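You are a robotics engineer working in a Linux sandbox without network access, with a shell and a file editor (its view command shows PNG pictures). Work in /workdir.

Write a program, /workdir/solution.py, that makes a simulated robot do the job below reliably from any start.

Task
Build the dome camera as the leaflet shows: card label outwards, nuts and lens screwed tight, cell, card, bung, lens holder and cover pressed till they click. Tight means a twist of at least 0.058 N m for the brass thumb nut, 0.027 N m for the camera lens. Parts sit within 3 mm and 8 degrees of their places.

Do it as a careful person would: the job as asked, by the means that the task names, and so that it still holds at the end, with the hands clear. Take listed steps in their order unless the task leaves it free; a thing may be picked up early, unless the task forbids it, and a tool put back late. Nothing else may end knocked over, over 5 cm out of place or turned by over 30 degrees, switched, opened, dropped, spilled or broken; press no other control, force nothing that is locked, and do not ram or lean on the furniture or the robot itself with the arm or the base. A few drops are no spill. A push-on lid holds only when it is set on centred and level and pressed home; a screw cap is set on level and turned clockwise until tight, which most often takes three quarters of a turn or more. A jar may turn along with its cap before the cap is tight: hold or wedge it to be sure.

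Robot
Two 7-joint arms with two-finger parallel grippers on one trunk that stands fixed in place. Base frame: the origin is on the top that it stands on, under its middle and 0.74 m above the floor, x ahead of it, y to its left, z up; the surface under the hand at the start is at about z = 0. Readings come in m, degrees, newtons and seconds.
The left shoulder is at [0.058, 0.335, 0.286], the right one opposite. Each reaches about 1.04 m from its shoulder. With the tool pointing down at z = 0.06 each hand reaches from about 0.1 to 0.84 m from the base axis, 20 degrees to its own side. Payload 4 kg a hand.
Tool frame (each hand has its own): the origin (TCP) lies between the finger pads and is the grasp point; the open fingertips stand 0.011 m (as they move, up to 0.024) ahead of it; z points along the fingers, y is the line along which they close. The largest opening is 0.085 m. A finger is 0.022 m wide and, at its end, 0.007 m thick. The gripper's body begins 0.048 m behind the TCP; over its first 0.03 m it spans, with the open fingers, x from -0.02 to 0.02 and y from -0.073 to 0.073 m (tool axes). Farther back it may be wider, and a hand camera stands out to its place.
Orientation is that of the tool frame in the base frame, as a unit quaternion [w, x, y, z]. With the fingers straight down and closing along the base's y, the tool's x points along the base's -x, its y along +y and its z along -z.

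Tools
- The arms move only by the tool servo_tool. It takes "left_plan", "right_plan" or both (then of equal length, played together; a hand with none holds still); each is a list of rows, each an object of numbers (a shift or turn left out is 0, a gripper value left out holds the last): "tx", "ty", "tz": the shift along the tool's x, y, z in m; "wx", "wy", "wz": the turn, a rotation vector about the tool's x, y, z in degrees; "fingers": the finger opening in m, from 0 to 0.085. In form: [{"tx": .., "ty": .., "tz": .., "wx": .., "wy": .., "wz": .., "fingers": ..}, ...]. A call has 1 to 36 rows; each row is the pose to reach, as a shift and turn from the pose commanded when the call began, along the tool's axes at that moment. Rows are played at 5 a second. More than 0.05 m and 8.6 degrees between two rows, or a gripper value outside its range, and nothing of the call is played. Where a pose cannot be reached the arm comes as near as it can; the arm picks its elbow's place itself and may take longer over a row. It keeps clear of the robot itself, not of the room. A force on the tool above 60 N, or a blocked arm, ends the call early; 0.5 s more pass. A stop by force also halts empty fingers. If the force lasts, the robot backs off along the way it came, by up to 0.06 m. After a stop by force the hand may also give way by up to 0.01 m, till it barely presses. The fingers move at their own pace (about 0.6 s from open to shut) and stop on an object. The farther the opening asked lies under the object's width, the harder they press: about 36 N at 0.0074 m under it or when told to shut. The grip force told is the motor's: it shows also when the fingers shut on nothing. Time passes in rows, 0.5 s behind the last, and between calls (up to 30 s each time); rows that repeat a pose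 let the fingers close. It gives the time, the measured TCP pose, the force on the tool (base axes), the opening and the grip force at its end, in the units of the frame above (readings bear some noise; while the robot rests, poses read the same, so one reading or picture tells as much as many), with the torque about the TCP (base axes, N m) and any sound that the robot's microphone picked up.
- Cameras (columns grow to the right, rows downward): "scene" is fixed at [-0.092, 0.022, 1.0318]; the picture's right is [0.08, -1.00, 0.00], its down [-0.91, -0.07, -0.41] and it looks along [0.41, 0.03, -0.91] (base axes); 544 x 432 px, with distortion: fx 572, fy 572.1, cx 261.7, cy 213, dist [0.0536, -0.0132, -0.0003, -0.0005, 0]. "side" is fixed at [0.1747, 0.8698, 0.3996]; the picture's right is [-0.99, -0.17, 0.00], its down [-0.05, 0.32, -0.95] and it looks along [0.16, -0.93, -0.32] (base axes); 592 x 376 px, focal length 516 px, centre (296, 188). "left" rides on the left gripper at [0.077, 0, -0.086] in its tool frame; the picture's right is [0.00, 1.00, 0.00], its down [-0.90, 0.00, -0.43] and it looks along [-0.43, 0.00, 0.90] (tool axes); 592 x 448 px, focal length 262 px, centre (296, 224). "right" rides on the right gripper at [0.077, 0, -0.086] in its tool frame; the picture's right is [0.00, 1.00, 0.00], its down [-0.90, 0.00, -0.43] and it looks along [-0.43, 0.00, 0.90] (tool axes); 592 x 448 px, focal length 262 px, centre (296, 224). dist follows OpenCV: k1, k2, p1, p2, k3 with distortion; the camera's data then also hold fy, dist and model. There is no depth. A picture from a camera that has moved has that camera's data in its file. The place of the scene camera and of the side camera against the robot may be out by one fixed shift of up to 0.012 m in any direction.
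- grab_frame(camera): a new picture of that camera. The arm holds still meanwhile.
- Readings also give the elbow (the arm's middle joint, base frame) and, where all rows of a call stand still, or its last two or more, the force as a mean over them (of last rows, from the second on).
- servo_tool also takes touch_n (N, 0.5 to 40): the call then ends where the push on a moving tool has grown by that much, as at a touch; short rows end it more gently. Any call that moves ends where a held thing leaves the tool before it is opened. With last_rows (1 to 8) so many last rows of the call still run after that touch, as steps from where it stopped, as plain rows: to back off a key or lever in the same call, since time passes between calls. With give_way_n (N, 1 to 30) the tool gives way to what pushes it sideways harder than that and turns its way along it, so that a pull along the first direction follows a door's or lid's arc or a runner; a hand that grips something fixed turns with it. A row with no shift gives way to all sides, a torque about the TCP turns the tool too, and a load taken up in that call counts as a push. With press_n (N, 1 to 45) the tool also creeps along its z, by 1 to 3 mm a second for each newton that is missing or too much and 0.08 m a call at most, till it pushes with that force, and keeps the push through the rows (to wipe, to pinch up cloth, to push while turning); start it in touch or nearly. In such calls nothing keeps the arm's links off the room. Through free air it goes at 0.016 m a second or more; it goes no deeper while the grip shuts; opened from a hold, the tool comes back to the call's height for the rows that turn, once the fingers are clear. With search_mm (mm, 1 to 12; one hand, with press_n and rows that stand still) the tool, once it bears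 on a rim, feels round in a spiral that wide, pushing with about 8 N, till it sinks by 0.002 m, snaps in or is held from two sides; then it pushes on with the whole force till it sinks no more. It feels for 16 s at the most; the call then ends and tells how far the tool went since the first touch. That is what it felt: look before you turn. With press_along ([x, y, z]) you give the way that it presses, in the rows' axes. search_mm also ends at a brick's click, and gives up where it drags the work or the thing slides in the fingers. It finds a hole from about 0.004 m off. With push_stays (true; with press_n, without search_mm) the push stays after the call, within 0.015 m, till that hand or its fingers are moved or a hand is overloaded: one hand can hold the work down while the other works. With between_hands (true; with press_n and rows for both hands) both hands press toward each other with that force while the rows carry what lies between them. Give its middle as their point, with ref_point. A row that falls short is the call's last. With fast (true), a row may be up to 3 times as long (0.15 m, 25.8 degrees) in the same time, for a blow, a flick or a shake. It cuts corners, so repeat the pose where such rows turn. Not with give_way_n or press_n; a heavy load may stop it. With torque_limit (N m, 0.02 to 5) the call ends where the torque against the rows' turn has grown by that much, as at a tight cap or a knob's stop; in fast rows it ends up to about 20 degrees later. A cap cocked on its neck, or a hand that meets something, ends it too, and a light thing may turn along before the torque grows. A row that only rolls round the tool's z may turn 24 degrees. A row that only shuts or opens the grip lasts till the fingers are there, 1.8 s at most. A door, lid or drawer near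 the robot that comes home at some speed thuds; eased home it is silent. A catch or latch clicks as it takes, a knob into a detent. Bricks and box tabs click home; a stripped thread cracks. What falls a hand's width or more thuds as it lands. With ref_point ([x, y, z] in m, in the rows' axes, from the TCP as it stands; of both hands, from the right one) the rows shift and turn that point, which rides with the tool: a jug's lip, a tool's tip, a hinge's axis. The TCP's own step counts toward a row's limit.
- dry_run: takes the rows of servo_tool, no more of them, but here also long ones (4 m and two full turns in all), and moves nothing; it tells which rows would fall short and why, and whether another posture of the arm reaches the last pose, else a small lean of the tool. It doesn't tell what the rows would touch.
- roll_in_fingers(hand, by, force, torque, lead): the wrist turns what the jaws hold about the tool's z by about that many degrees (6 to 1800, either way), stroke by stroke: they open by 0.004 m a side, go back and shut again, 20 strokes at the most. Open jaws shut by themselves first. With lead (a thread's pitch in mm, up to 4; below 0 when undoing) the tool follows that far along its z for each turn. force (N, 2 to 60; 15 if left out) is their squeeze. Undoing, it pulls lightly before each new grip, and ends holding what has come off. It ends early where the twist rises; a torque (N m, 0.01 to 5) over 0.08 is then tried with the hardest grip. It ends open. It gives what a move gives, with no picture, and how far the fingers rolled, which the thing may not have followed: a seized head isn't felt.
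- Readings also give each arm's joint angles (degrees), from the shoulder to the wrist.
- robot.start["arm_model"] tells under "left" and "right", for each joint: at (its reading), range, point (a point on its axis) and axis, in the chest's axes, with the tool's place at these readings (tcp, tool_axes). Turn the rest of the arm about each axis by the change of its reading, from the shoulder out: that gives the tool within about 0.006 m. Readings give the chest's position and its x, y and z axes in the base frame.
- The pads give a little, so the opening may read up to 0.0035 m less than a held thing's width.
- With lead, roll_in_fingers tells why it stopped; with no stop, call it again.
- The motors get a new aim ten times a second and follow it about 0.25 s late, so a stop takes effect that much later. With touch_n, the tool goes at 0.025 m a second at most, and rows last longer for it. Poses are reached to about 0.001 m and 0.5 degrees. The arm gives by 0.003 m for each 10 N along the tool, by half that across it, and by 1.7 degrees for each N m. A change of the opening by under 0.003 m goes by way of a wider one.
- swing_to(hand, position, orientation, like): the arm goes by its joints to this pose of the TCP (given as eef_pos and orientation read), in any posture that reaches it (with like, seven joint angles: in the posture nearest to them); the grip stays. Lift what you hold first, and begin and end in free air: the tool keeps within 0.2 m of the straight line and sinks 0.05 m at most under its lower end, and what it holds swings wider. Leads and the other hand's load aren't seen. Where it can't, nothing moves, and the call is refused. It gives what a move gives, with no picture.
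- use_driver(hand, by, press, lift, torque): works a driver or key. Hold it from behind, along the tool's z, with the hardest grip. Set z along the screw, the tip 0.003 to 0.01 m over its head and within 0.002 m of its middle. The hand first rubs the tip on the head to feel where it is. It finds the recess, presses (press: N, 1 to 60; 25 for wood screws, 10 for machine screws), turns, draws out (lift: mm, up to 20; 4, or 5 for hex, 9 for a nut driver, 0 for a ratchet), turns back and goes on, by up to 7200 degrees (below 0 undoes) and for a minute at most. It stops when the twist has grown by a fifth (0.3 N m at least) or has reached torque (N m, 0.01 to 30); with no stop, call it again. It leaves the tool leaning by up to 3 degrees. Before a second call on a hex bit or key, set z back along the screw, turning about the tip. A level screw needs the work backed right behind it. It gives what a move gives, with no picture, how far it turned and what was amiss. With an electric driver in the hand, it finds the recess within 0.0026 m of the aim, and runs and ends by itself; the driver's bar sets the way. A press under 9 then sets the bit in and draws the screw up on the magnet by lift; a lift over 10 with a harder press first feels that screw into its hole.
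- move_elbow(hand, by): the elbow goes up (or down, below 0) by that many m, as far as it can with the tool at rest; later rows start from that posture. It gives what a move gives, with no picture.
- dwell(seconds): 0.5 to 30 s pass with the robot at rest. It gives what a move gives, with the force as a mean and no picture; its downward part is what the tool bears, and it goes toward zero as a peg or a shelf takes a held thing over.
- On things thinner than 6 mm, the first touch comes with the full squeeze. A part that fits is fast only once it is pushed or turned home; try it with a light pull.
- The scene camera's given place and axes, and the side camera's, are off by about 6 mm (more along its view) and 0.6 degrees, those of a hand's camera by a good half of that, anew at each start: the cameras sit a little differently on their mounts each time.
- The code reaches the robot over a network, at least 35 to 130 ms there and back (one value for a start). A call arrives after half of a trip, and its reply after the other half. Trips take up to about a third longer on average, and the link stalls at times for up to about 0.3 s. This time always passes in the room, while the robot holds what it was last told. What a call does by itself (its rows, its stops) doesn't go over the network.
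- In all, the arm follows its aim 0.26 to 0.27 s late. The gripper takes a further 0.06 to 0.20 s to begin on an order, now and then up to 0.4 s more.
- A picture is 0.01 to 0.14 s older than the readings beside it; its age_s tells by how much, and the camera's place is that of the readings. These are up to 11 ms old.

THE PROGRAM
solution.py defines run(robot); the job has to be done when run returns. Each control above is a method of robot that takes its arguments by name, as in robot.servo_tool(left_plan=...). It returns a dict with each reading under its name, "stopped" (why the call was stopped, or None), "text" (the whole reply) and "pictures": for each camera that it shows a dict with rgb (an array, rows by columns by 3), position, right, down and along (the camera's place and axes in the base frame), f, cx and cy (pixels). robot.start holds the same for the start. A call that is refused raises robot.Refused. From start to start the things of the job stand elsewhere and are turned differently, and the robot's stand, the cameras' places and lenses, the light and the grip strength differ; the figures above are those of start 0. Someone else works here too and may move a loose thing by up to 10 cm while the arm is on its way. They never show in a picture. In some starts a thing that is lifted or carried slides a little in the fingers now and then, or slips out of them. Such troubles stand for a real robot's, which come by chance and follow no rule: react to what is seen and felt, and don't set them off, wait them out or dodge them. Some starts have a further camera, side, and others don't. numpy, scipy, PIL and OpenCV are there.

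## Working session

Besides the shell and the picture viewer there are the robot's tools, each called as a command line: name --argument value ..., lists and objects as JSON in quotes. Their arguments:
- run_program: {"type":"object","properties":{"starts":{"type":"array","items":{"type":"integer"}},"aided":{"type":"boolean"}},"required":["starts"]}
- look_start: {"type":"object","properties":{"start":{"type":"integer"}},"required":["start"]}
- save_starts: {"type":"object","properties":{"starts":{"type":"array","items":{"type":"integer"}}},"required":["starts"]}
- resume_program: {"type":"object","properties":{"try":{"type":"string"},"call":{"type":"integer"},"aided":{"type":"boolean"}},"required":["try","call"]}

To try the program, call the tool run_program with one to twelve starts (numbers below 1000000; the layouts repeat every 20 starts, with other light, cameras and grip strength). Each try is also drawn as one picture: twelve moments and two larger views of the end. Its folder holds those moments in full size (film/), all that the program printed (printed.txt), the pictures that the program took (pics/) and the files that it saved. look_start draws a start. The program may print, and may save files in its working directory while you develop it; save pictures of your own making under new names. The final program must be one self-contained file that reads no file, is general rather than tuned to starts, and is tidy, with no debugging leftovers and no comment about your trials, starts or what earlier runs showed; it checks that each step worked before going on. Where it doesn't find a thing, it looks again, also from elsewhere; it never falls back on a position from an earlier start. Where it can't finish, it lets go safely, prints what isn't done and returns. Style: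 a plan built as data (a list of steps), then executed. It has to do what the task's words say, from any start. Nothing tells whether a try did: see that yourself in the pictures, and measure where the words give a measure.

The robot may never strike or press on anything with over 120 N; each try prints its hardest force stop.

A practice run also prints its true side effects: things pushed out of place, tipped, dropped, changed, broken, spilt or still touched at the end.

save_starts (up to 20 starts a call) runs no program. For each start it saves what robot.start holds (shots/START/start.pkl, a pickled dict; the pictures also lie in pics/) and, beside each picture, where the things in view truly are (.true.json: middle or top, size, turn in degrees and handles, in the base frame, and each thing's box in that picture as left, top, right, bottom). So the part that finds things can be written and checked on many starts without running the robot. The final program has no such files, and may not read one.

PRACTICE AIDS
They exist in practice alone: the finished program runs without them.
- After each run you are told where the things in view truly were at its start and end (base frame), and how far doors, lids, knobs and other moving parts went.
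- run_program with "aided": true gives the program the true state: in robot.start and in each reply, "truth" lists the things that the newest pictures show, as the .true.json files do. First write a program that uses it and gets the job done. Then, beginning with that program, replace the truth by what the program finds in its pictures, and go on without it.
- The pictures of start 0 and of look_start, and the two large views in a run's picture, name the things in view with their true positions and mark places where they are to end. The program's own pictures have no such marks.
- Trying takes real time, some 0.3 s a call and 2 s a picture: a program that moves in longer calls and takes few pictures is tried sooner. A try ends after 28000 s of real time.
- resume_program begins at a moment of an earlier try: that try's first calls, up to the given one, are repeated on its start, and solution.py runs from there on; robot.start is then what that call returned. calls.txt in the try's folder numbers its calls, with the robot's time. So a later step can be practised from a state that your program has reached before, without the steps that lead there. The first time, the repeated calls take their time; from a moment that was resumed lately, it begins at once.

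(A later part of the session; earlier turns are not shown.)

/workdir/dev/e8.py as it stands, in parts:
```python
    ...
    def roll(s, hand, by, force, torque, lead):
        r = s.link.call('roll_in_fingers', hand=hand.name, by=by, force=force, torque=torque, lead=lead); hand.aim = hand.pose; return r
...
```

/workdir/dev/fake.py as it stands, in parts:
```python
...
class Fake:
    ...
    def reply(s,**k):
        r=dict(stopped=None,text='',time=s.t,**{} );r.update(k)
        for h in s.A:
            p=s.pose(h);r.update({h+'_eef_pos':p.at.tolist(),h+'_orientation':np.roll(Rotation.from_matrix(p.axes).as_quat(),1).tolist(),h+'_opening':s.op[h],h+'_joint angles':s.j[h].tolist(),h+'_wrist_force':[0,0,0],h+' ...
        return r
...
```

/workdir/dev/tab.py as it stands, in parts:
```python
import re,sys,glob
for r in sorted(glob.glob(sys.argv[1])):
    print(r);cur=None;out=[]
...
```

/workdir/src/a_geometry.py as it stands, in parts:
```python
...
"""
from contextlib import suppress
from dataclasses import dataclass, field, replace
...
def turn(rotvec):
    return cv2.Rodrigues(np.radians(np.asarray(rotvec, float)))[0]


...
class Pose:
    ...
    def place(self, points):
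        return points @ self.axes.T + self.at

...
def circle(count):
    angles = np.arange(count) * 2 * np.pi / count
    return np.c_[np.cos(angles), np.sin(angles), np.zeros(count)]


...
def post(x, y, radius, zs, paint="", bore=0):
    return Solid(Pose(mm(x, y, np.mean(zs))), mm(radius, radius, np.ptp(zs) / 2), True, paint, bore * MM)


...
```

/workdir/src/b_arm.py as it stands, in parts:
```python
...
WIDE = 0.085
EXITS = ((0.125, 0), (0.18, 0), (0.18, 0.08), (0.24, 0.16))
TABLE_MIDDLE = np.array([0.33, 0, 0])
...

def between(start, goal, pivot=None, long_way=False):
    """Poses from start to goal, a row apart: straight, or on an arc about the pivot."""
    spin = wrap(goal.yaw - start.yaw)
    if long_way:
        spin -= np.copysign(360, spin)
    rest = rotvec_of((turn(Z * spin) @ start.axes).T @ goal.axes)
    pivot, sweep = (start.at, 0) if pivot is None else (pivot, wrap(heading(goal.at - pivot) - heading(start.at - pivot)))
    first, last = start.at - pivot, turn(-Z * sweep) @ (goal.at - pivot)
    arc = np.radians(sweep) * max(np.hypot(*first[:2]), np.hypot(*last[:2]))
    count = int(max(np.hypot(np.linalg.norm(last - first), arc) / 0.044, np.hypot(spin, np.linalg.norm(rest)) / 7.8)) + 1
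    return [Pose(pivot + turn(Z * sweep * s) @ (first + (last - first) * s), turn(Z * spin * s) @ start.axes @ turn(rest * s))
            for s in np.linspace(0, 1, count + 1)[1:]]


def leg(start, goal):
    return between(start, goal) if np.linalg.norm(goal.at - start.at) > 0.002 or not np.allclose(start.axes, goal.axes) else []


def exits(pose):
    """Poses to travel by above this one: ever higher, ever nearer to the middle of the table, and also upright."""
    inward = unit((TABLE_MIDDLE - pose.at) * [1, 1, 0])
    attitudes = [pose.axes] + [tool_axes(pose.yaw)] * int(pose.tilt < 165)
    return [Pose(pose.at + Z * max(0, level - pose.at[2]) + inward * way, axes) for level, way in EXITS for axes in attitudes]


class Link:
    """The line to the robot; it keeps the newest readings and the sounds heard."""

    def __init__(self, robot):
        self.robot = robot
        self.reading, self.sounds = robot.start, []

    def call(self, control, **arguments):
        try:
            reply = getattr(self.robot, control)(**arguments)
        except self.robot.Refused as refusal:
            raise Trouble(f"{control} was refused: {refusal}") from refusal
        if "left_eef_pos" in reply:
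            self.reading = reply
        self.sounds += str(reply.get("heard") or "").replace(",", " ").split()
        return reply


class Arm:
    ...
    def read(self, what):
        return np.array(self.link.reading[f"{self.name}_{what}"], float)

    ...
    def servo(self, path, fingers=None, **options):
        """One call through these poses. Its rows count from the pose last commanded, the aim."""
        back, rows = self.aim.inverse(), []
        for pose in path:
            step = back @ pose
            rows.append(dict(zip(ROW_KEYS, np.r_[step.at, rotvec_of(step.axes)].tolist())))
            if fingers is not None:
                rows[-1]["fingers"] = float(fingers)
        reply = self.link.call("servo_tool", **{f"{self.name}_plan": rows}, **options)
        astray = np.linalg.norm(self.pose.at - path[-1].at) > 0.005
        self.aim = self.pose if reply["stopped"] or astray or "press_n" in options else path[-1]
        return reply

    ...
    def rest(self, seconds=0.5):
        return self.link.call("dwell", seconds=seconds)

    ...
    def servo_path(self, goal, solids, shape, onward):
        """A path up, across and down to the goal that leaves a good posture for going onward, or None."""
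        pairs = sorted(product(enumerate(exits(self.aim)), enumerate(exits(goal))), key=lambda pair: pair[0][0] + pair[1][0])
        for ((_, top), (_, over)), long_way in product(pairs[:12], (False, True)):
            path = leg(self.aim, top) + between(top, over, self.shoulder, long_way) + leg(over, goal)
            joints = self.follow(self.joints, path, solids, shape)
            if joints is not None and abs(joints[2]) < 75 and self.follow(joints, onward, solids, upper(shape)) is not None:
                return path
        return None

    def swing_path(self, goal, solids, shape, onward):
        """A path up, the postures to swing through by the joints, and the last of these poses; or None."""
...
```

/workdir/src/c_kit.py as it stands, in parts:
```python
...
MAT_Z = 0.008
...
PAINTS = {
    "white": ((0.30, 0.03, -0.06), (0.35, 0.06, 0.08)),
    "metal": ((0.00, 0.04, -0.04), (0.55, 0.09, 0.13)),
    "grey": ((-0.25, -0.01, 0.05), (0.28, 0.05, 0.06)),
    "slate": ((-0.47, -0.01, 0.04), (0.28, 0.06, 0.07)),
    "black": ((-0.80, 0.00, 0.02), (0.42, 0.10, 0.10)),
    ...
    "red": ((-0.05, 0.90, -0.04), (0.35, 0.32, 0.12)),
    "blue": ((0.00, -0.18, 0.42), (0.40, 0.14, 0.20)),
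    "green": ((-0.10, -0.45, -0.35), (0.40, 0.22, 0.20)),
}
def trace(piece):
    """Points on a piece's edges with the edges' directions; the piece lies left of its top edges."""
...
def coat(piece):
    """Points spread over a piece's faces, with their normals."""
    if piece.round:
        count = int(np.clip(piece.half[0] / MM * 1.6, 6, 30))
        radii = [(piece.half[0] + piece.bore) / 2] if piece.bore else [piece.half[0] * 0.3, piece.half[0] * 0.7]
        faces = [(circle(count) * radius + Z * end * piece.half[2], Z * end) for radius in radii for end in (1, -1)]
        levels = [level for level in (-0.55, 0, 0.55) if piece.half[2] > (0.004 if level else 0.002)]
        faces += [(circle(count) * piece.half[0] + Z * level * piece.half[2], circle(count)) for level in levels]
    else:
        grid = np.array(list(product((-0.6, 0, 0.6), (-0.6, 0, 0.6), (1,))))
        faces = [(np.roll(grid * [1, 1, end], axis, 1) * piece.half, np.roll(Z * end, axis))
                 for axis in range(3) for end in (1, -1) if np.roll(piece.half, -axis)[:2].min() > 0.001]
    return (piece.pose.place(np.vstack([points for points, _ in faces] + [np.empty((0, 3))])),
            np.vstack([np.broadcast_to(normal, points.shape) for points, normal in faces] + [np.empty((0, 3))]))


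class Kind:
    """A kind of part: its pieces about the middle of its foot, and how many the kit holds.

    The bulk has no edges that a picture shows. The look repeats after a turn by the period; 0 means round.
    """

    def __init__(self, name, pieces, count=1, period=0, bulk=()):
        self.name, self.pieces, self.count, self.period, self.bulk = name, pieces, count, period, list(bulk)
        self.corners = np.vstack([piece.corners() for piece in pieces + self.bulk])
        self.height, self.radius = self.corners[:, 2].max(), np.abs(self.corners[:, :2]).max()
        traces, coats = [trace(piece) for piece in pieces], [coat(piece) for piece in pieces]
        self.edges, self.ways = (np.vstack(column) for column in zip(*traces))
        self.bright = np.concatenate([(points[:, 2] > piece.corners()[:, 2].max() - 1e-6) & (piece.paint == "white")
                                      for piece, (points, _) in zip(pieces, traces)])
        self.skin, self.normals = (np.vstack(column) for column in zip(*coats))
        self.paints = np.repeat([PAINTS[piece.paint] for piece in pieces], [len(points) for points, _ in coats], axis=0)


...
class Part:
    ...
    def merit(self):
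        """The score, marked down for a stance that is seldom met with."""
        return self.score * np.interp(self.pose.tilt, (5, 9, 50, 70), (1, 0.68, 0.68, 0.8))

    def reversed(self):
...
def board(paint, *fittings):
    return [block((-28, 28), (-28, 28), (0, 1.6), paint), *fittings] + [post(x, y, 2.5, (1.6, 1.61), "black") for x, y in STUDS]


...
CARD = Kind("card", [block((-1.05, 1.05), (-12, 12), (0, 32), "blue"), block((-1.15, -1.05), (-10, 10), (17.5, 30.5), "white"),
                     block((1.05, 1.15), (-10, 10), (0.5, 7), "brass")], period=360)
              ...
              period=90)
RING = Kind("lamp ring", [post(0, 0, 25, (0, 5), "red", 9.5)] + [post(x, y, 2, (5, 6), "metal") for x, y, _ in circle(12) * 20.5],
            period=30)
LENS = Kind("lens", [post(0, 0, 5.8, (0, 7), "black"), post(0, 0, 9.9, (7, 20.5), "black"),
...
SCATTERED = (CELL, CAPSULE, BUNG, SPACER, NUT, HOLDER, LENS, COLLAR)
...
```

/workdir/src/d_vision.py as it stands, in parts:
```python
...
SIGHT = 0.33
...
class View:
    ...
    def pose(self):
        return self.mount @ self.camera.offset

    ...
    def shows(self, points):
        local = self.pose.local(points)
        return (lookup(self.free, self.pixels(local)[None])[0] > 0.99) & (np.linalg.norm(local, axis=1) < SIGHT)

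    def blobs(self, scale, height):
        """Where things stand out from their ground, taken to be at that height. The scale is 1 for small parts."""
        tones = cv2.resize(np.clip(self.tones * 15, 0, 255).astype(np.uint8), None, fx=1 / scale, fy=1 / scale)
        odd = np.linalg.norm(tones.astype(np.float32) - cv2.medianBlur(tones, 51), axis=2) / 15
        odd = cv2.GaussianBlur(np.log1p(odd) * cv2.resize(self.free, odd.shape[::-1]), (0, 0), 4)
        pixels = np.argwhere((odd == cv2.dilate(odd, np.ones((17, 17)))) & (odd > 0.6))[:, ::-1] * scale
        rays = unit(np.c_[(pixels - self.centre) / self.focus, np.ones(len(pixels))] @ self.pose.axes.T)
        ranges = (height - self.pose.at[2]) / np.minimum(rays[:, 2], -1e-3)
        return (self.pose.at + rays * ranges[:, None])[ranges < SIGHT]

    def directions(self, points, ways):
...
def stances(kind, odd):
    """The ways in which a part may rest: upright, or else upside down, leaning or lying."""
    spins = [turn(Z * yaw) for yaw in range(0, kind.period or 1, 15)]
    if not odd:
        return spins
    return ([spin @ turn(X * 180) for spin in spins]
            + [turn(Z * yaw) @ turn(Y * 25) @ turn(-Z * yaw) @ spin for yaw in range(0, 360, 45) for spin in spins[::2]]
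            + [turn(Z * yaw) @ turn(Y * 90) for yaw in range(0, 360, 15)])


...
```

```bash
cd /workdir && ./lx 011_start1 "STEP 9 " 22; echo; ./lx 011_start1 "STEP 12 " 60
```

```text
# === STEP 9 nut call 392 t 643.4
# identify 2 views: nut [ 275.7 -340.7 13. ] tilt 0 yaw 0.0 s 0.71 ERR [-0.3 -0.7 0. ] true tilt 0 yaw -121
# to_seat left grasp [ 275.7 -340.7 37.8] yaw 60 tilt 0 goal [-20. -20. 35.2] yaw 75
# shift_of [0.1 0.5 0. ] score 0.62 ERR [-0.2 -0.2 0. ] true tilt 0 yaw -121
406 t670 l 1 touch_n: 4 p [ 275.9 -339.5 37. ] yaw 60.2 tilt 0.3 F [-0.2, 0.7, -0.4] Tz 0.0 op 25.9 g 0 
410 t674 l 1 touch_n: 12 p [ 275.8 -340.3 57.6] yaw 60.2 tilt 0.3 F [0.1, -0.2, 1.2] Tz 0.03 op 13.2 g 37 
# pick width 13.2 foot 88.0
# follow_base [268.7 -20. 0. ] yaw 1.04 score 0.43
419 t685 l 8 touch_n: 3 p [249.4 -40.2 68.6] yaw 76.0 tilt 0.2 F [0.5, -0.3, 0.4] Tz 0.0 op 13.2 g 37 S6: touch 
420 t703 l 5 press_n: 6, search_mm: 3 p [250.3 -39.8 68.2] yaw 76.9 tilt 0.1 F [-7.0, 1.8, 6.5] Tz -0.01 op 13.2 g 37 went: [0.001, 0.0008, -0.0006] went: [0.001, 0.0008, -0.0006]
421 t704 l 6 press_n: 2 p [250.4 -39.8 68.2] yaw 76.1 tilt 0.2 F [-6.4, 0.5, 1.9] Tz 0.01 op 13.2 g 36 
422 t765 roll_ l 0 by: 1440, torque: 0.075, lead: 0.8 p [249.6 -38.7 66.7] yaw -94.1 tilt 0.7 F [0.3, -0.1, -0.8] Tz -0.02 op 21.6 g 0 fingers rolled: 890.0, strokes: 6
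423 t822 roll_ l 0 by: 720, torque: 0.075, lead: 0.8 p [249.2 -38.4 65.9] yaw -94.6 tilt 0.6 F [-0.1, 1.1, 0.5] Tz 0.01 op 21.6 g 0 fingers rolled: 720.0, strokes: 5
424 t883 roll_ l 0 by: 720, torque: 0.075, lead: 0.8 p [248.6 -38.5 64.5] yaw 69.4 tilt 1.1 F [0.0, 1.1, 1.0] Tz -0.03 op 21.6 g 0 TIGHT fingers rolled: 553.0, strokes: 6
# follow_base [269.2 -18.3 0. ] yaw -0.61 score 0.43
# confirm ok ERR [ 0. -0.1 0.2] true tilt 0 yaw -111
# === STEP 10 nut call 428 t 886.4
# identify 2 views: nut [ 100.4 -106.3 5. ] tilt 0 yaw 0.0 s 0.47 ERR [ 0.4 -0.3 0. ] true tilt 0 yaw 109
# to_seat None
# to_mat left grasp [ 98.3 -105.7 27.2] yaw 165 tilt 10 goal [-78.2 -92.4 8. ] yaw -179
# shift_of [-0.1 0. 0. ] score 0.50 ERR [ 0.3 -0.2 0. ] true tilt 0 yaw 109
442 t908 l 1 touch_n: 4 p [ 98.1 -105.5 26.8] yaw 165.0 tilt 9.9 F [-0.7, -0.3, -0.1] Tz 0.0 op 26.3 g 0 

# === STEP 12 lens holder call 532 t 1376.0
# identify 2 views: lens holder [ 118.7 -147.9 10. ] tilt 0 yaw 60.0 s 0.38 ERR [-0.3 0.1 0. ] true tilt 0 yaw -119
# to_seat left grasp [ 118.7 -147.9 29.8] yaw 150 tilt 0 goal [ 0. 0. 35.2] yaw -180
# shift_of [-0.8 0.1 0. ] score 0.52 ERR [-1.1 0.2 0. ] true tilt 0 yaw -119
547 t1395 l 1 touch_n: 4 p [ 117.7 -147.1 30. ] yaw 149.9 tilt 0.2 F [0.6, -0.3, -0.3] Tz 0.02 op 31.5 g 0 
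552 t1400 l 1 touch_n: 12 p [ 117.2 -147.5 49.3] yaw 149.9 tilt 0.1 F [0.0, -1.0, -0.6] Tz 0.02 op 20.1 g 37 
# pick width 20.1 foot 79.4
# follow_base [269.6 -18.9 0. ] yaw -0.39 score 0.45
561 t1411 l 7 touch_n: 3 p [268.1 -19.1 65. ] yaw 179.8 tilt 0.2 F [-1.3, -1.1, -0.5] Tz 0.01 op 20.1 g 36 S7: touch heard: snap, S7: "touch"
562 t1412 l 6 press_n: 1 p [268.2 -19.1 65. ] yaw 179.8 tilt 0.2 F [-3.3, 1.0, 0.2] Tz 0.02 op 20.1 g 37 
# === STEP 13 lamp ring call 564 t 1414.4
# identify 2 views: lamp ring [ 279. -154. 19.8] tilt 0 yaw 0.0 s 0.61 ERR [ 0. 0. -0.2] true tilt 0 yaw -90
# to_seat left grasp [ 279. -154. 37.4] yaw 0 tilt 0 goal [ 0. 0. 45.2] yaw 0
# shift_of [ 0.9 -0.3 0. ] score 0.57 ERR [ 1. -0.3 -0.2] true tilt 0 yaw -90
576 t1431 l 1 touch_n: 4 p [ 280.3 -153.9 37.2] yaw -0.1 tilt 0.3 F [-0.2, -0.1, -0.5] Tz 0.01 op 62.1 g 0 
579 t1435 l 1 touch_n: 12 p [ 279.8 -154.2 57.6] yaw -0.1 tilt 0.3 F [-0.3, -0.8, -0.1] Tz -0.02 op 50.2 g 37 
# pick width 50.2 foot 97.8
# follow_base [270. -19. 0.] yaw 0.13 score 0.32
588 t1446 l 9 touch_n: 3 p [271.2 -18.5 67.5] yaw -0.1 tilt 0.4 F [0.0, -0.8, -0.3] Tz 0.0 op 50.2 g 36 S8: touch 
589 t1453 l 5 press_n: 6, search_mm: 3 p [268.9 -20.4 67.4] yaw -0.8 tilt 0.5 F [0.5, 0.3, 0.4] Tz -0.02 op 50.2 g 37 S5: sank
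590 t1455 l 6 press_n: 1 p [269.2 -20.4 67.4] yaw -0.8 tilt 0.5 F [0.2, 0.0, 0.8] Tz 0.0 op 50.2 g 37 heard: snap
# follow_base [268.5 -19.6 0. ] yaw 1.18 score 0.27
# confirm ok ERR [ 0.5 1.4 -2.3] true tilt 0 yaw -91
# === STEP 14 lens call 600 t 1466.3
# identify 2 views: lens [ 412.1 -235.8 18.5] tilt 0 yaw 0.0 s 0.67 ERR [ 0.1 0.2 -0.5] true tilt 0 yaw -166
# to_seat left grasp [ 412.1 -235.8 42.3] yaw 0 tilt 0 goal [ 0. 0. 48.2] yaw 0
# shift_of [-0.3 -0.1 0. ] score 0.64 ERR [-0.2 0.2 -0.5] true tilt 0 yaw -166
613 t1482 l 1 touch_n: 4 p [ 411.7 -235.8 42.2] yaw 0.1 tilt 0.0 F [0.7, -0.2, 0.4] Tz 0.01 op 32.2 g 0 
616 t1486 l 1 touch_n: 12 p [ 412.3 -236.6 63.7] yaw 0.1 tilt 0.1 F [0.1, -0.3, -0.5] Tz 0.0 op 19.7 g 37 
# pick width 19.7 foot 89.0
# follow_base [268.5 -19.8 0. ] yaw 1.24 score 0.38
625 t1497 l 8 touch_n: 3 p [268.3 -20. 85. ] yaw 1.1 tilt 0.1 F [0.0, 0.1, -0.1] Tz 0.02 op 19.7 g 37 S6: touch heard: pop, S6: "touch"
626 t1505 l 5 press_n: 6, search_mm: 3 p [269.3 -17.8 85.2] yaw 0.9 tilt 1.2 F [-0.3, -1.1, 0.0] Tz 0.01 op 19.7 g 37 S5: sank
627 t1507 l 6 press_n: 2 p [269.3 -17.9 85. ] yaw 0.9 tilt 1.2 F [0.3, -0.2, 2.5] Tz 0.0 op 19.7 g 36 
628 t1567 roll_ l 0 by: 1440, torque: 0.04, lead: 0.8 p [269.8 -17.3 84.5] yaw -98.8 tilt 1.7 F [0.0, -0.1, 0.3] Tz -0.02 op 29.7 g 0 fingers rolled: 820.0, strokes: 6
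629 t1630 roll_ l 0 by: 720, torque: 0.04, lead: 0.8 p [268.6 -18.1 84.2] yaw 59.5 tilt 1.4 F [-0.3, -0.4, 0.0] Tz 0.02 op 29.7 g 0 TIGHT fingers rolled: 604.0, strokes: 6
# follow_base [268.3 -18.9 0. ] yaw 0.67 score 0.42
# confirm ok ERR [-0.7 0.1 -1.3] true tilt 0 yaw -165
# === STEP 15 collar call 633 t 1633.5
# identify 2 views: collar [ 393.1 -149.9 17. ] tilt 0 yaw 0.0 s 0.55 ERR [0.1 0.1 0. ] true tilt 0 yaw 130
# to_seat left grasp [ 393.1 -149.9 37.7] yaw 150 tilt 0 goal [ 0. 0. 50.2] yaw 150
# shift_of [0.2 0.1 0. ] score 0.54 ERR [0.3 0.2 0. ] true tilt 0 yaw 130
645 t1650 l 1 touch_n: 4 p [ 393. -149.5 38.9] yaw 149.7 tilt 0.3 F [1.0, 0.3, 1.1] Tz -0.01 op 42.3 g 0 
649 t1654 l 1 touch_n: 12 p [ 392.9 -149.5 58.1] yaw 149.7 tilt 0.2 F [-1.1, 0.0, -0.6] Tz 0.03 op 30.8 g 36 
# pick width 30.8 foot 88.0
# follow_base [268.7 -18.9 0. ] yaw 0.17 score 0.38
658 t1667 l 14 touch_n: 3 p [269.2 -19.2 83. ] yaw 150.3 tilt 0.2 F [-0.3, 0.1, 0.6] Tz 0.05 op 30.8 g 37 S12: touch heard: snap, S12: "touch"
659 t1669 l 6 press_n: 1 p [269.2 -19.2 83. ] yaw 150.3 tilt 0.2 F [1.0, 0.4, 0.5] Tz -0.03 op 30.8 g 37 
# follow_base [268.7 -18.8 0. ] yaw 0.35 score 0.45
# confirm ok ERR [-1.3 0.2 -2.8] true tilt 0 yaw 131
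# === STEP 16 cover call 663 t 1672.3
# identify 2 views: cover [ 444.4 -373.5 53. ] tilt 0 yaw 0.0 s 0.46
# to_seat right grasp [ 444.4 -373.5 82.5] yaw 135 tilt 0 goal [ 0. 0. 14.] yaw 135
# shift_of [0. 0. 0.] score 0.55
680 t1706 r 1 touch_n: 4 p [ 443.8 -373. 82.2] yaw 135.0 tilt 0.2 F [0.4, -0.4, -0.7] Tz 0.0 op 65.5 g 0 
686 t1713 r 1 touch_n: 12 p [ 444.2 -372.8 102.8] yaw 135.0 tilt 0.3 F [-0.3, 0.2, -1.8] Tz 0.02 op 55.5 g 37 
# pick width 55.5 foot 87.8
# follow_base [268.7 -18.8 0. ] yaw 0.35 score 0.00
695 t1725 r 9 touch_n: 3 p [267.9 -18. 94.1] yaw 135.2 tilt 0.5 F [-1.7, 0.7, -0.5] Tz 0.02 op 55.5 g 36 S7: touch 
696 t1727 r 5 press_n: 6, search_mm: 3 p [266.7 -17.2 92.1] yaw 135.4 tilt 0.3 F [-1.2, -0.6, 0.2] Tz 0.01 op 55.5 g 36 S5: sank
```

```bash
cd /workdir && grep -E "^# (identify|calibrate|follow_base|to_seat|to_mat|search|=== )" runs/011_start14/log.txt | cut -c1-150 | tail -32; grep -h "roll_" runs/01[0-7]*/log.txt | grep -v "rose to the torque" | grep -o "stopped[^{]*" | sort | uniq -c | sort -rn | head
```

```text
# follow_base [318.9 129.8   0. ] yaw -0.27 score 0.57  cpu 0.3
# === STEP 3 card call 248 t 447.5
# identify 2 views: card [256.5 379.9  24.3] tilt 0 yaw 0.0 s 0.47 ERR [-0.5 -0.1  0.3] true tilt 0 yaw -90 cpu 0.1
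# to_seat right grasp [256.5 375.7  52.3] yaw -90 tilt 10 goal [-46.6   0.   16. ] yaw 0 cpu 0.2
# follow_base [322. 129.   0.] yaw -0.30 score 0.53  cpu 0.4
# === STEP 4 blue board call 280 t 495.8
# identify 2 views: blue board [336.7 294.4  22.8] tilt 0 yaw -0.6 s 0.33 ERR [-0.3  0.4 -0.2] true tilt 0 yaw -90 cpu 0.1
# to_seat right grasp [336.7 294.4  34.2] yaw -91 tilt 0 goal [ 0.  0. 20.] yaw 0 cpu 0.1
# follow_base [321.2 128.4   0. ] yaw 0.44 score 0.17  cpu 0.5
# follow_base [322.8 127.8   0. ] yaw -0.23 score 0.47  cpu 0.5
# === STEP 5 spacer call 312 t 553.8
# identify 2 views: spacer [442.9 232.2  14. ] tilt 0 yaw 0.0 s 0.77 ERR [-0.1  0.2  0. ] true tilt 0 yaw -147 cpu 0.5
# to_seat right grasp [442.9 232.2  36.5] yaw -15 tilt 0 goal [-20.  -20.   21.7] yaw 15 cpu 0.2
# follow_base [323.4 127.7   0. ] yaw 0.25 score 0.52  cpu 0.7
# follow_base [323.9 128.9   0. ] yaw -0.70 score 0.47  cpu 0.6
# === STEP 6 spacer call 344 t 600.8
# identify 2 views: spacer [111.5 257.6   6. ] tilt 0 yaw 0.0 s 0.74 ERR [-0.5 -0.4  0. ] true tilt 0 yaw -41 cpu 0.3
# to_seat None cpu 0.1
# to_mat right grasp [115.  254.1  28.2] yaw 135 tilt 20 goal [-85.3  90.    8. ] yaw 151 cpu 2.4
# identify 2 views: spacer [501.  172.8  14. ] tilt 0 yaw 0.0 s 0.66 ERR [-0.  -0.2 -1. ] true tilt 0 yaw -52 cpu 0.4
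# to_seat right grasp [501.  172.8  36.5] yaw -30 tilt 0 goal [-20.   20.   21.7] yaw -30 cpu 0.2
# follow_base [323.8 128.5   0. ] yaw -0.74 score 0.49  cpu 0.8
# follow_base [323.2 128.1   0. ] yaw -0.95 score 0.48  cpu 0.8
# === STEP 7 spacer call 411 t 699.3
# identify 2 views: spacer [238.4 220.1  13.8] tilt 0 yaw 149.7 s 0.76 ERR [-0.6  0.1 -0.2] true tilt 0 yaw -25 cpu 0.4
# to_seat right grasp [238.5 220.1  36.3] yaw -150 tilt 0 goal [21.   0.  21.7] yaw -180 cpu 0.2
# follow_base [323.1 128.1   0. ] yaw -1.29 score 0.48  cpu 0.6
# follow_base [323.7 128.2   0. ] yaw -1.47 score 0.54  cpu 0.6
# === STEP 8 green board call 446 t 742.2
# identify 2 views: green board [342.9 393.1  20.1] tilt 0 yaw -0.9 s 0.36 ERR [-0.1  0.1  0.1] true tilt 0 yaw -91 cpu 4.2
# to_seat None cpu 0.0
# to_mat None cpu 0.2
      8 stopped: it has come off its thread and is still held
      6 stopped: the jaws are shut, and hold nothing
      6 stopped: the grip shut on nothing
```

```bash
cd /workdir && grep -h "roll_" runs/01[1-7]*/log.txt | sed -E "s/.*('torque': [0-9.]+).* op ([0-9.]+) g ([0-9]+) j3 \S+ j7 \S+ /\1 op \2 g \3 /; s/\|.*//" | cut -c1-210 | sort | uniq | awk 'NR%3==0' | head -24; grep -E "^# (identify)" runs/011_start*/log.txt | grep -E "board|card|ring" | sed -E 's/runs.011_//; s/log.txt:# identify//; s/cpu.*//; s/ +/ /g' | cut -c1-140 | head -40
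```

```text
'torque': 0.04 op 29.5 g 0 the twist at the wrist rose to the torque asked for {'fingers rolled': 450.0, 'strokes': 5} fingers rolled: 450.0 
'torque': 0.04 op 29.7 g 0 the twist at the wrist rose to the torque asked for {'fingers rolled': 604.0, 'strokes': 6} fingers rolled: 604.0 
'torque': 0.04 op 30.3 g 0 the twist at the wrist rose to the torque asked for {'fingers rolled': 2.0, 'strokes': 2} fingers rolled: 2.0 
'torque': 0.06 op 19.5 g 37 it has come off its thread and is still held {'heard': 'pop', 'fingers rolled': 41.0, 'strokes': 1} heard: pop 
'torque': 0.06 op 19.8 g 36 it has come off its thread and is still held {'heard': 'pop', 'fingers rolled': 31.0, 'strokes': 1} heard: pop 
'torque': 0.06 op 29.0 g 0  {'heard': 'pop', 'fingers rolled': 180.0, 'strokes': 2} heard: pop 
'torque': 0.06 op 29.6 g 0 the twist at the wrist rose to the torque asked for {'fingers rolled': 2.0, 'strokes': 2} fingers rolled: 2.0 
'torque': 0.075 op 20.7 g 0 the twist at the wrist rose to the torque asked for {'fingers rolled': 424.0, 'strokes': 5} fingers rolled: 424.0 
'torque': 0.075 op 20.8 g 0 the twist at the wrist rose to the torque asked for {'fingers rolled': 450.0, 'strokes': 5} fingers rolled: 450.0 
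'torque': 0.075 op 20.9 g 0  {'fingers rolled': 720.0, 'strokes': 5} fingers rolled: 720.0 
'torque': 0.075 op 21.3 g 0  {'fingers rolled': 1001.0, 'strokes': 7} fingers rolled: 1001.0 
'torque': 0.075 op 21.6 g 0  {'fingers rolled': 860.0, 'strokes': 6} fingers rolled: 860.0 
'torque': 0.075 op 21.6 g 0 the twist at the wrist rose to the torque asked for {'fingers rolled': 450.0, 'strokes': 5} fingers rolled: 450.0 
'torque': 0.075 op 21.7 g 0  {'fingers rolled': 720.0, 'strokes': 5} fingers rolled: 720.0 
'torque': 0.075 op 21.7 g 0  {'fingers rolled': 950.0, 'strokes': 6} fingers rolled: 950.0 
'torque': 0.075 op 21.8 g 0  {'fingers rolled': 720.0, 'strokes': 5} fingers rolled: 720.0 
'torque': 0.08 op 29.1 g 0 the twist at the wrist rose to the torque asked for {'fingers rolled': 2.0, 'strokes': 2} fingers rolled: 2.0 
'torque': 0.1 op 29.5 g 0 the twist at the wrist rose to the torque asked for {'fingers rolled': 2.0, 'strokes': 2} fingers rolled: 2.0 
'torque': 0.15 op 21.6 g 0 the twist at the wrist rose to the torque asked for {'fingers rolled': 2.0, 'strokes': 2} fingers rolled: 2.0 
'torque': 0.3 op 0.0 g 30 the jaws are shut, and hold nothing {'fingers rolled': 0.0, 'strokes': 0} fingers rolled: 0.0 
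start0/ 2 views: card [254.9 280.3 24.3] tilt 0 yaw 0.0 s 0.39 ERR [-0.1 0.3 0.3] true tilt 0 yaw -90 
start0/ 2 views: blue board [334.9 195.3 22.8] tilt 0 yaw 0.0 s 0.31 ERR [-0.1 0.3 -0.2] true tilt 0 yaw -90 
start1/ 2 views: card [203.1 230.2 24.3] tilt 0 yaw 0.9 s 0.40 ERR [0.1 0.2 0.3] true tilt 0 yaw -90 
start1/ 2 views: blue board [283.5 145.6 22.8] tilt 0 yaw 0.3 s 0.35 ERR [ 0.5 -0.4 0.8] true tilt 0 yaw -90 
start1/ 2 views: green board [283.2 245.8 20.1] tilt 0 yaw 0.1 s 0.23 ERR [ 0.2 -0.2 0.1] true tilt 0 yaw -90 
start1/ 2 views: lamp ring [ 279. -154. 19.8] tilt 0 yaw 0.0 s 0.61 ERR [ 0. 0. -0.2] true tilt 0 yaw -90 
start11/ 2 views: card [254.8 180. 24.3] tilt 0 yaw -0.2 s 0.46 ERR [-0.2 0. 0.3] true tilt 0 yaw -90 
start11/ 2 views: blue board [334.9 95.1 22.8] tilt 0 yaw 0.0 s 0.43 ERR [-0.1 0.1 -0.2] true tilt 0 yaw -90 
start11/ 2 views: green board [334.9 195. 20.1] tilt 0 yaw -0.1 s 0.28 ERR [-0.1 0. 0.1] true tilt 0 yaw -90 
start11/ 2 views: lamp ring [ 330.2 -205.1 19.8] tilt 0 yaw 0.0 s 0.66 ERR [-0.8 -0.1 -0.2] true tilt 0 yaw -90 
start11/ 2 views: lamp ring [319.6 -70.3 51.2] tilt 0 yaw 0.8 s 0.24 ERR [0.6 0.7 1.2] true tilt 0 yaw -90 
start14/ 2 views: card [256.5 379.9 24.3] tilt 0 yaw 0.0 s 0.47 ERR [-0.5 -0.1 0.3] true tilt 0 yaw -90 
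start14/ 2 views: blue board [336.7 294.4 22.8] tilt 0 yaw -0.6 s 0.33 ERR [-0.3 0.4 -0.2] true tilt 0 yaw -90 
start14/ 2 views: green board [342.9 393.1 20.1] tilt 0 yaw -0.9 s 0.36 ERR [-0.1 0.1 0.1] true tilt 0 yaw -91 
start2/ 2 views: card [252.5 230.1 24.3] tilt 0 yaw 1.0 s 0.36 ERR [-0.5 0.1 0.3] true tilt 0 yaw -90 
start2/ 2 views: card [252.1 226.3 24. ] tilt 0 yaw 0.0 s 0.37 ERR [-0.9 -1.7 -3. ] true tilt 49 yaw -90 
start4/ 2 views: card [253.1 180.7 24.3] tilt 0 yaw -0.3 s 0.36 ERR [0.1 0.7 0.3] true tilt 0 yaw -90 
start4/ 2 views: blue board [333.5 95.4 22.8] tilt 0 yaw 0.0 s 0.44 ERR [ 0.5 -0.6 0.8] true tilt 0 yaw -90 
start4/ 2 views: green board [333.4 195.9 20.1] tilt 0 yaw -0.0 s 0.30 ERR [ 0.4 -0.1 0.1] true tilt 0 yaw -90 
start4/ 2 views: lamp ring [ 329.4 -204.1 19.8] tilt 0 yaw 0.0 s 0.62 ERR [ 0.4 -0.1 -0.2] true tilt 0 yaw -90 
start4/ 2 views: lamp ring [318.8 -68.8 50.7] tilt 0 yaw 0.5 s 0.24 ERR [0.8 0.2 0.7] true tilt 0 yaw -90 
start8/ 2 views: card [254.6 280.1 24.3] tilt 0 yaw 1.7 s 0.38 ERR [-0.4 0.1 0.3] true tilt 0 yaw -90 
start8/ 2 views: blue board [334. 195. 22.8] tilt 0 yaw 0.2 s 0.45 ERR [-0. -0. -0.2] true tilt 0 yaw -90 
start8/ 2 views: green board [333.8 294.9 20.1] tilt 0 yaw 0.2 s 0.25 ERR [-0.2 -0.1 0.1] true tilt 0 yaw -90 
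start9/ 2 views: lamp ring [ 326.7 -153.7 10.5] tilt 0 yaw 0.0 s 0.23 ERR [-3.3 1.3 -9.5] true tilt 0 yaw -90 
start9/ 2 views: card [253.5 230.5 24.3] tilt 0 yaw -1.5 s 0.41 ERR [0.5 0.5 0.3] true tilt 0 yaw -90 
start9/ 2 views: card [266.1 -27.4 30. ] tilt 0 yaw 15.0 s 0.08 ERR [ -28.9 -126.4 21. ] true tilt 90 yaw -91 
start9/ 2 views: card [ 202.2 -143.9 16. ] tilt 0 yaw -172.1 s 0.23 ERR [ -92.8 -242.9 7. ] true tilt 90 yaw -91 
start9/ 2 views: card [ 197.6 -140.5 14.9] tilt 25 yaw -179.1 s 0.28 ERR [ -97.4 -239.5 5.9] true tilt 90 yaw -91 
start9/ 2 views: card [ 202.7 -133.7 16. ] tilt 0 yaw -180.0 s 0.28 ERR [ -92.3 -232.7 7. ] true tilt 90 yaw -91 
start9/ 2 views: card [ 203.7 -130.7 16. ] tilt 0 yaw -179.1 s 0.30 ERR [ -91.3 -229.7 7. ] true tilt 90 yaw -91 
start9/ 2 views: card [ 207.1 -125.6 18.4] tilt 25 yaw 177.2 s 0.28 ERR [ -87.9 -224.6 9.4] true tilt 90 yaw -91 
start9/ 2 views: card [ 212.3 -122. 27.8] tilt 25 yaw 177.8 s 0.34 ERR [ -82.7 -221. 18.8] true tilt 90 yaw -91 
start9/ 2 views: card [ 213.1 -125.5 27.8] tilt 25 yaw 177.1 s 0.33 ERR [ -81.9 -224.5 18.8] true tilt 90 yaw -91 
start9/ 2 views: card [ 213.1 -128.9 27.8] tilt 25 yaw 177.1 s 0.32 ERR [ -81.9 -227.9 18.8] true tilt 90 yaw -91 
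start9/ 2 views: card [ 213. -133.5 27.8] tilt 25 yaw 177.8 s 0.33 ERR [ -82. -232.5 18.8] true tilt 90 yaw -91 
start9/ 2 views: card [ 212.8 -134.3 27.8] tilt 25 yaw 177.3 s 0.32 ERR [ -82.2 -233.3 18.8] true tilt 90 yaw -91 
start9/ 2 views: card [ 213.7 -137.8 27.8] tilt 25 yaw 176.7 s 0.32 ERR [ -81.3 -236.8 18.8] true tilt 90 yaw -91 
start9/ 2 views: card [ 212.9 -134.5 27.8] tilt 25 yaw 177.5 s 0.33 ERR [ -82.1 -233.5 18.8] true tilt 90 yaw -91 
```

```bash
cd /workdir && python - <<'E'
import re
def sub(f, a, b, n=1):
    s=open(f).read(); assert s.count(a)>=1, (f,a); s=s.replace(a,b) if n==0 else s.replace(a,b,n); open(f,'w').write(s)
# ---- kit
f='src/c_kit.py'
sub(f,'"blue": ((0.00, -0.18, 0.42), (0.40, 0.14, 0.20))','"blue": ((0.00, -0.38, 0.54), (0.40, 0.22, 0.22))')
sub(f,'"green": ((-0.10, -0.45, -0.35), (0.40, 0.22, 0.20))','"green": ((0.10, -0.65, -0.42), (0.40, 0.35, 0.25))')
sub(f,'''    """Points spread over a piece's faces, with their normals."""
    if piece.round:
''','''    """Points spread over a piece's faces, with their normals."""
    faces = []
    if piece.round:
''')
sub(f,'''        faces = [(circle(count) * radius + Z * end''','''        faces += [(circle(count) * radius + Z * end''')
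sub(f,'''        grid = np.array(list(product((-0.6, 0, 0.6), (-0.6, 0, 0.6), (1,))))
        faces = [(np.roll(grid * [1, 1, end], axis, 1) * piece.half, np.roll(Z * end, axis))
                 for axis in range(3) for end in (1, -1) if np.roll(piece.half, -axis)[:2].min() > 0.001]
''','''        for axis, end in product(range(3), (1, -1)):
            counts = np.minimum(np.round(np.roll(piece.half, -axis)[:2] / 0.0025), 7)
            grid = np.reshape(list(product(*((np.arange(count) + 0.5) / count * 2 - 1 for count in counts), [end])), (-1, 3))
            faces.append((np.roll(grid, axis, 1) * piece.half, np.roll(Z * end, axis)))
''')
sub(f,'''    return (piece.pose.place(np.vstack([points for points, _ in faces] + [np.empty((0, 3))])),
            np.vstack([np.broadcast_to(normal, points.shape) for points, normal in faces] + [np.empty((0, 3))]))
''','''    return (piece.pose.place(np.vstack([points for points, _ in faces])),
            np.vstack([np.broadcast_to(normal, points.shape) for points, normal in faces]))
''')
sub(f,'''        traces, coats = [trace(piece) for piece in pieces], [coat(piece) for piece in pieces]
''','''        self.large = self.radius > 0.02
        painted = [piece for piece in pieces if piece.paint]
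        traces, coats = [trace(piece) for piece in pieces], [coat(piece) for piece in painted]
''')
sub(f,'[PAINTS[piece.paint] for piece in pieces]','[PAINTS[piece.paint] for piece in painted]')
sub(f,'''    The bulk has no edges that a picture shows. The look''','''    A piece without paint shows by its edges alone, and the bulk not even by these. The look''')
sub(f,''' repeats after a turn by the period; 0 means round.
''',''' repeats after a turn by the
    period; 0 means round.
''')
sub(f,'''        return self.score * np.interp(self.pose.tilt, (5, 9, 50, 70), (1, 0.68, 0.68, 0.8))
''','''        odds = (1, 0.68, 0.68, 0.8) if self.kind in SCATTERED else (1, 0.8, 0.8, 0.9)
        return self.score * np.interp(self.pose.tilt, (5, 9, 60, 80), odds)
''')
sub(f,'post(x, y, 2.5, (1.6, 1.61), "black")','post(x, y, 2.5, (1.6, 1.61))')
sub(f,'[post(x, y, 2, (5, 6), "metal") for x, y, _ in circle(12) * 20.5],\n            period=30)','[post(x, y, 2, (5, 6)) for x, y, _ in circle(12) * 20.5], period=30)')
# ---- vision
f='src/d_vision.py'
sub(f,'''    def blobs(self, scale, height):
        """Where things stand out from their ground, taken to be at that height. The scale is 1 for small parts."""''','''    def blobs(self, scale):
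        """The rays to the things that stand out from their ground. The scale is 1 for small parts."""''')
sub(f,'''        ranges = (height - self.pose.at[2]) / np.minimum(rays[:, 2], -1e-3)
        return (self.pose.at + rays * ranges[:, None])[ranges < SIGHT]
''','''        return rays[rays[:, 2] * SIGHT < MAT_Z - self.pose.at[2]]

    def point_on(self, ray, height):
        return self.pose.at + ray * (height - self.pose.at[2]) / ray[2]
''')
sub(f,'''    """The ways in which a part may rest: upright, or else upside down, leaning or lying."""
    spins = [turn(Z * yaw) for yaw in range(0, kind.period or 1, 15)]
    if not odd:
        return spins
    return ([spin @ turn(X * 180) for spin in spins]
            + [turn(Z * yaw) @ turn(Y * 25) @ turn(-Z * yaw) @ spin for yaw in range(0, 360, 45) for spin in spins[::2]]
            + [turn(Z * yaw) @ turn(Y * 90) for yaw in range(0, 360, 15)])
''','''    """The ways in which a part may rest. The odd ones are upside down, leaning, lying, and for the card askew in a slot."""
    spins = [turn(Z * yaw) for yaw in range(0, kind.period or 1, 15)]
    if kind is CARD:
        askew = [spin @ turn(X * roll) for spin in spins[::12] for roll in range(20, 360, 20) if odd]
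        pitches = (30, -30, 65, -65, 115, -115) if odd else (0, 90, -90)
        return askew + [spin @ turn(Y * pitch) for spin in spins for pitch in pitches]
    if not odd:
        return spins
    leans = [turn(axis * (15 if kind.large else 25)) for axis in circle(8)]
    lying = [turn(Z * yaw) @ turn(Y * 90) for yaw in range(0, 360, 15) if not kind.large]
    return [spin @ turn(X * 180) for spin in spins] + [lean @ spin for lean in leans for spin in spins] + lying
''')
# ---- arm
f='src/b_arm.py'
sub(f,'''EXITS = ((0.125, 0), (0.18, 0), (0.18, 0.08), (0.24, 0.16))''','''STRIDE, LADEN_STRIDE = 0.044, 0.026
EXITS = ((0.125, 0), (0.18, 0), (0.18, 0.08), (0.24, 0.16))''')
sub(f,'def between(start, goal, pivot=None, long_way=False):','def between(start, goal, pivot=None, long_way=False, stride=STRIDE):')
sub(f,'/ 0.044,','/ stride,')
sub(f,'''def exits(pose):
    """Poses to travel by above this one: ever higher, ever nearer to the middle of the table, and also upright."""''','''def exits(pose, low=False):
    """Poses to travel by, above this one or else level with it: ever higher, ever nearer to the middle, and also upright."""''')
sub(f,'''    return [Pose(pose.at + Z * max(0, level - pose.at[2]) + inward * way, axes) for level, way in EXITS for axes in attitudes]
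''','''    return [pose] * low + [Pose(pose.at + Z * max(0, level - pose.at[2]) + inward * way, axes)
                           for level, way in EXITS for axes in attitudes]
''')
sub(f,'''    """The line to the robot; it keeps the newest readings and the sounds heard."""''','''    """The line to the robot. It keeps the newest readings, and whether the catch last heard snapped shut or sprang open."""''')
sub(f,'self.reading, self.sounds = robot.start, []','self.reading, self.latched = robot.start, True')
sub(f,'''        self.sounds += str(reply.get("heard") or "").replace(",", " ").split()
''','''        for sound in re.findall("snap|pop", str(reply.get("heard"))):
            self.latched = sound == "snap"
''')
sub(f,'float(fingers)','float(np.clip(fingers, 0, WIDE))')
sub(f,'''        """A path up, across and down to the goal that leaves a good posture for going onward, or None."""
        pairs = sorted(product(enumerate(exits(self.aim)), enumerate(exits(goal))), key=lambda pair: pair[0][0] + pair[1][0])
        for ((_, top), (_, over)), long_way in product(pairs[:12], (False, True)):
            path = leg(self.aim, top) + between(top, over, self.shoulder, long_way) + leg(over, goal)
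''','''        """A path up, across and down to the goal that leaves a good posture for going onward, or None.

        A load is carried low and gently.
        """
        laden = self.load is not None
        pairs = sorted(product(*(enumerate(exits(end, laden)) for end in (self.aim, goal))), key=lambda pair: pair[0][0] + pair[1][0])
        for ((_, top), (_, over)), long_way in product(pairs[:12 + 8 * laden], (False, True)):
            across = between(top, over, self.shoulder, long_way, LADEN_STRIDE if laden else STRIDE)
            path = leg(self.aim, top) + across + leg(over, goal)
''')
sub('src/a_geometry.py','from contextlib','import re\nfrom contextlib')
E
grep -ho "'heard': '[^']*'" runs/01*/log.txt | sort | uniq -c
```

```text
     25 'heard': 'pop'
     81 'heard': 'snap'
      2 'heard': 'thud'
      1 'heard': 'thud, thud'
```

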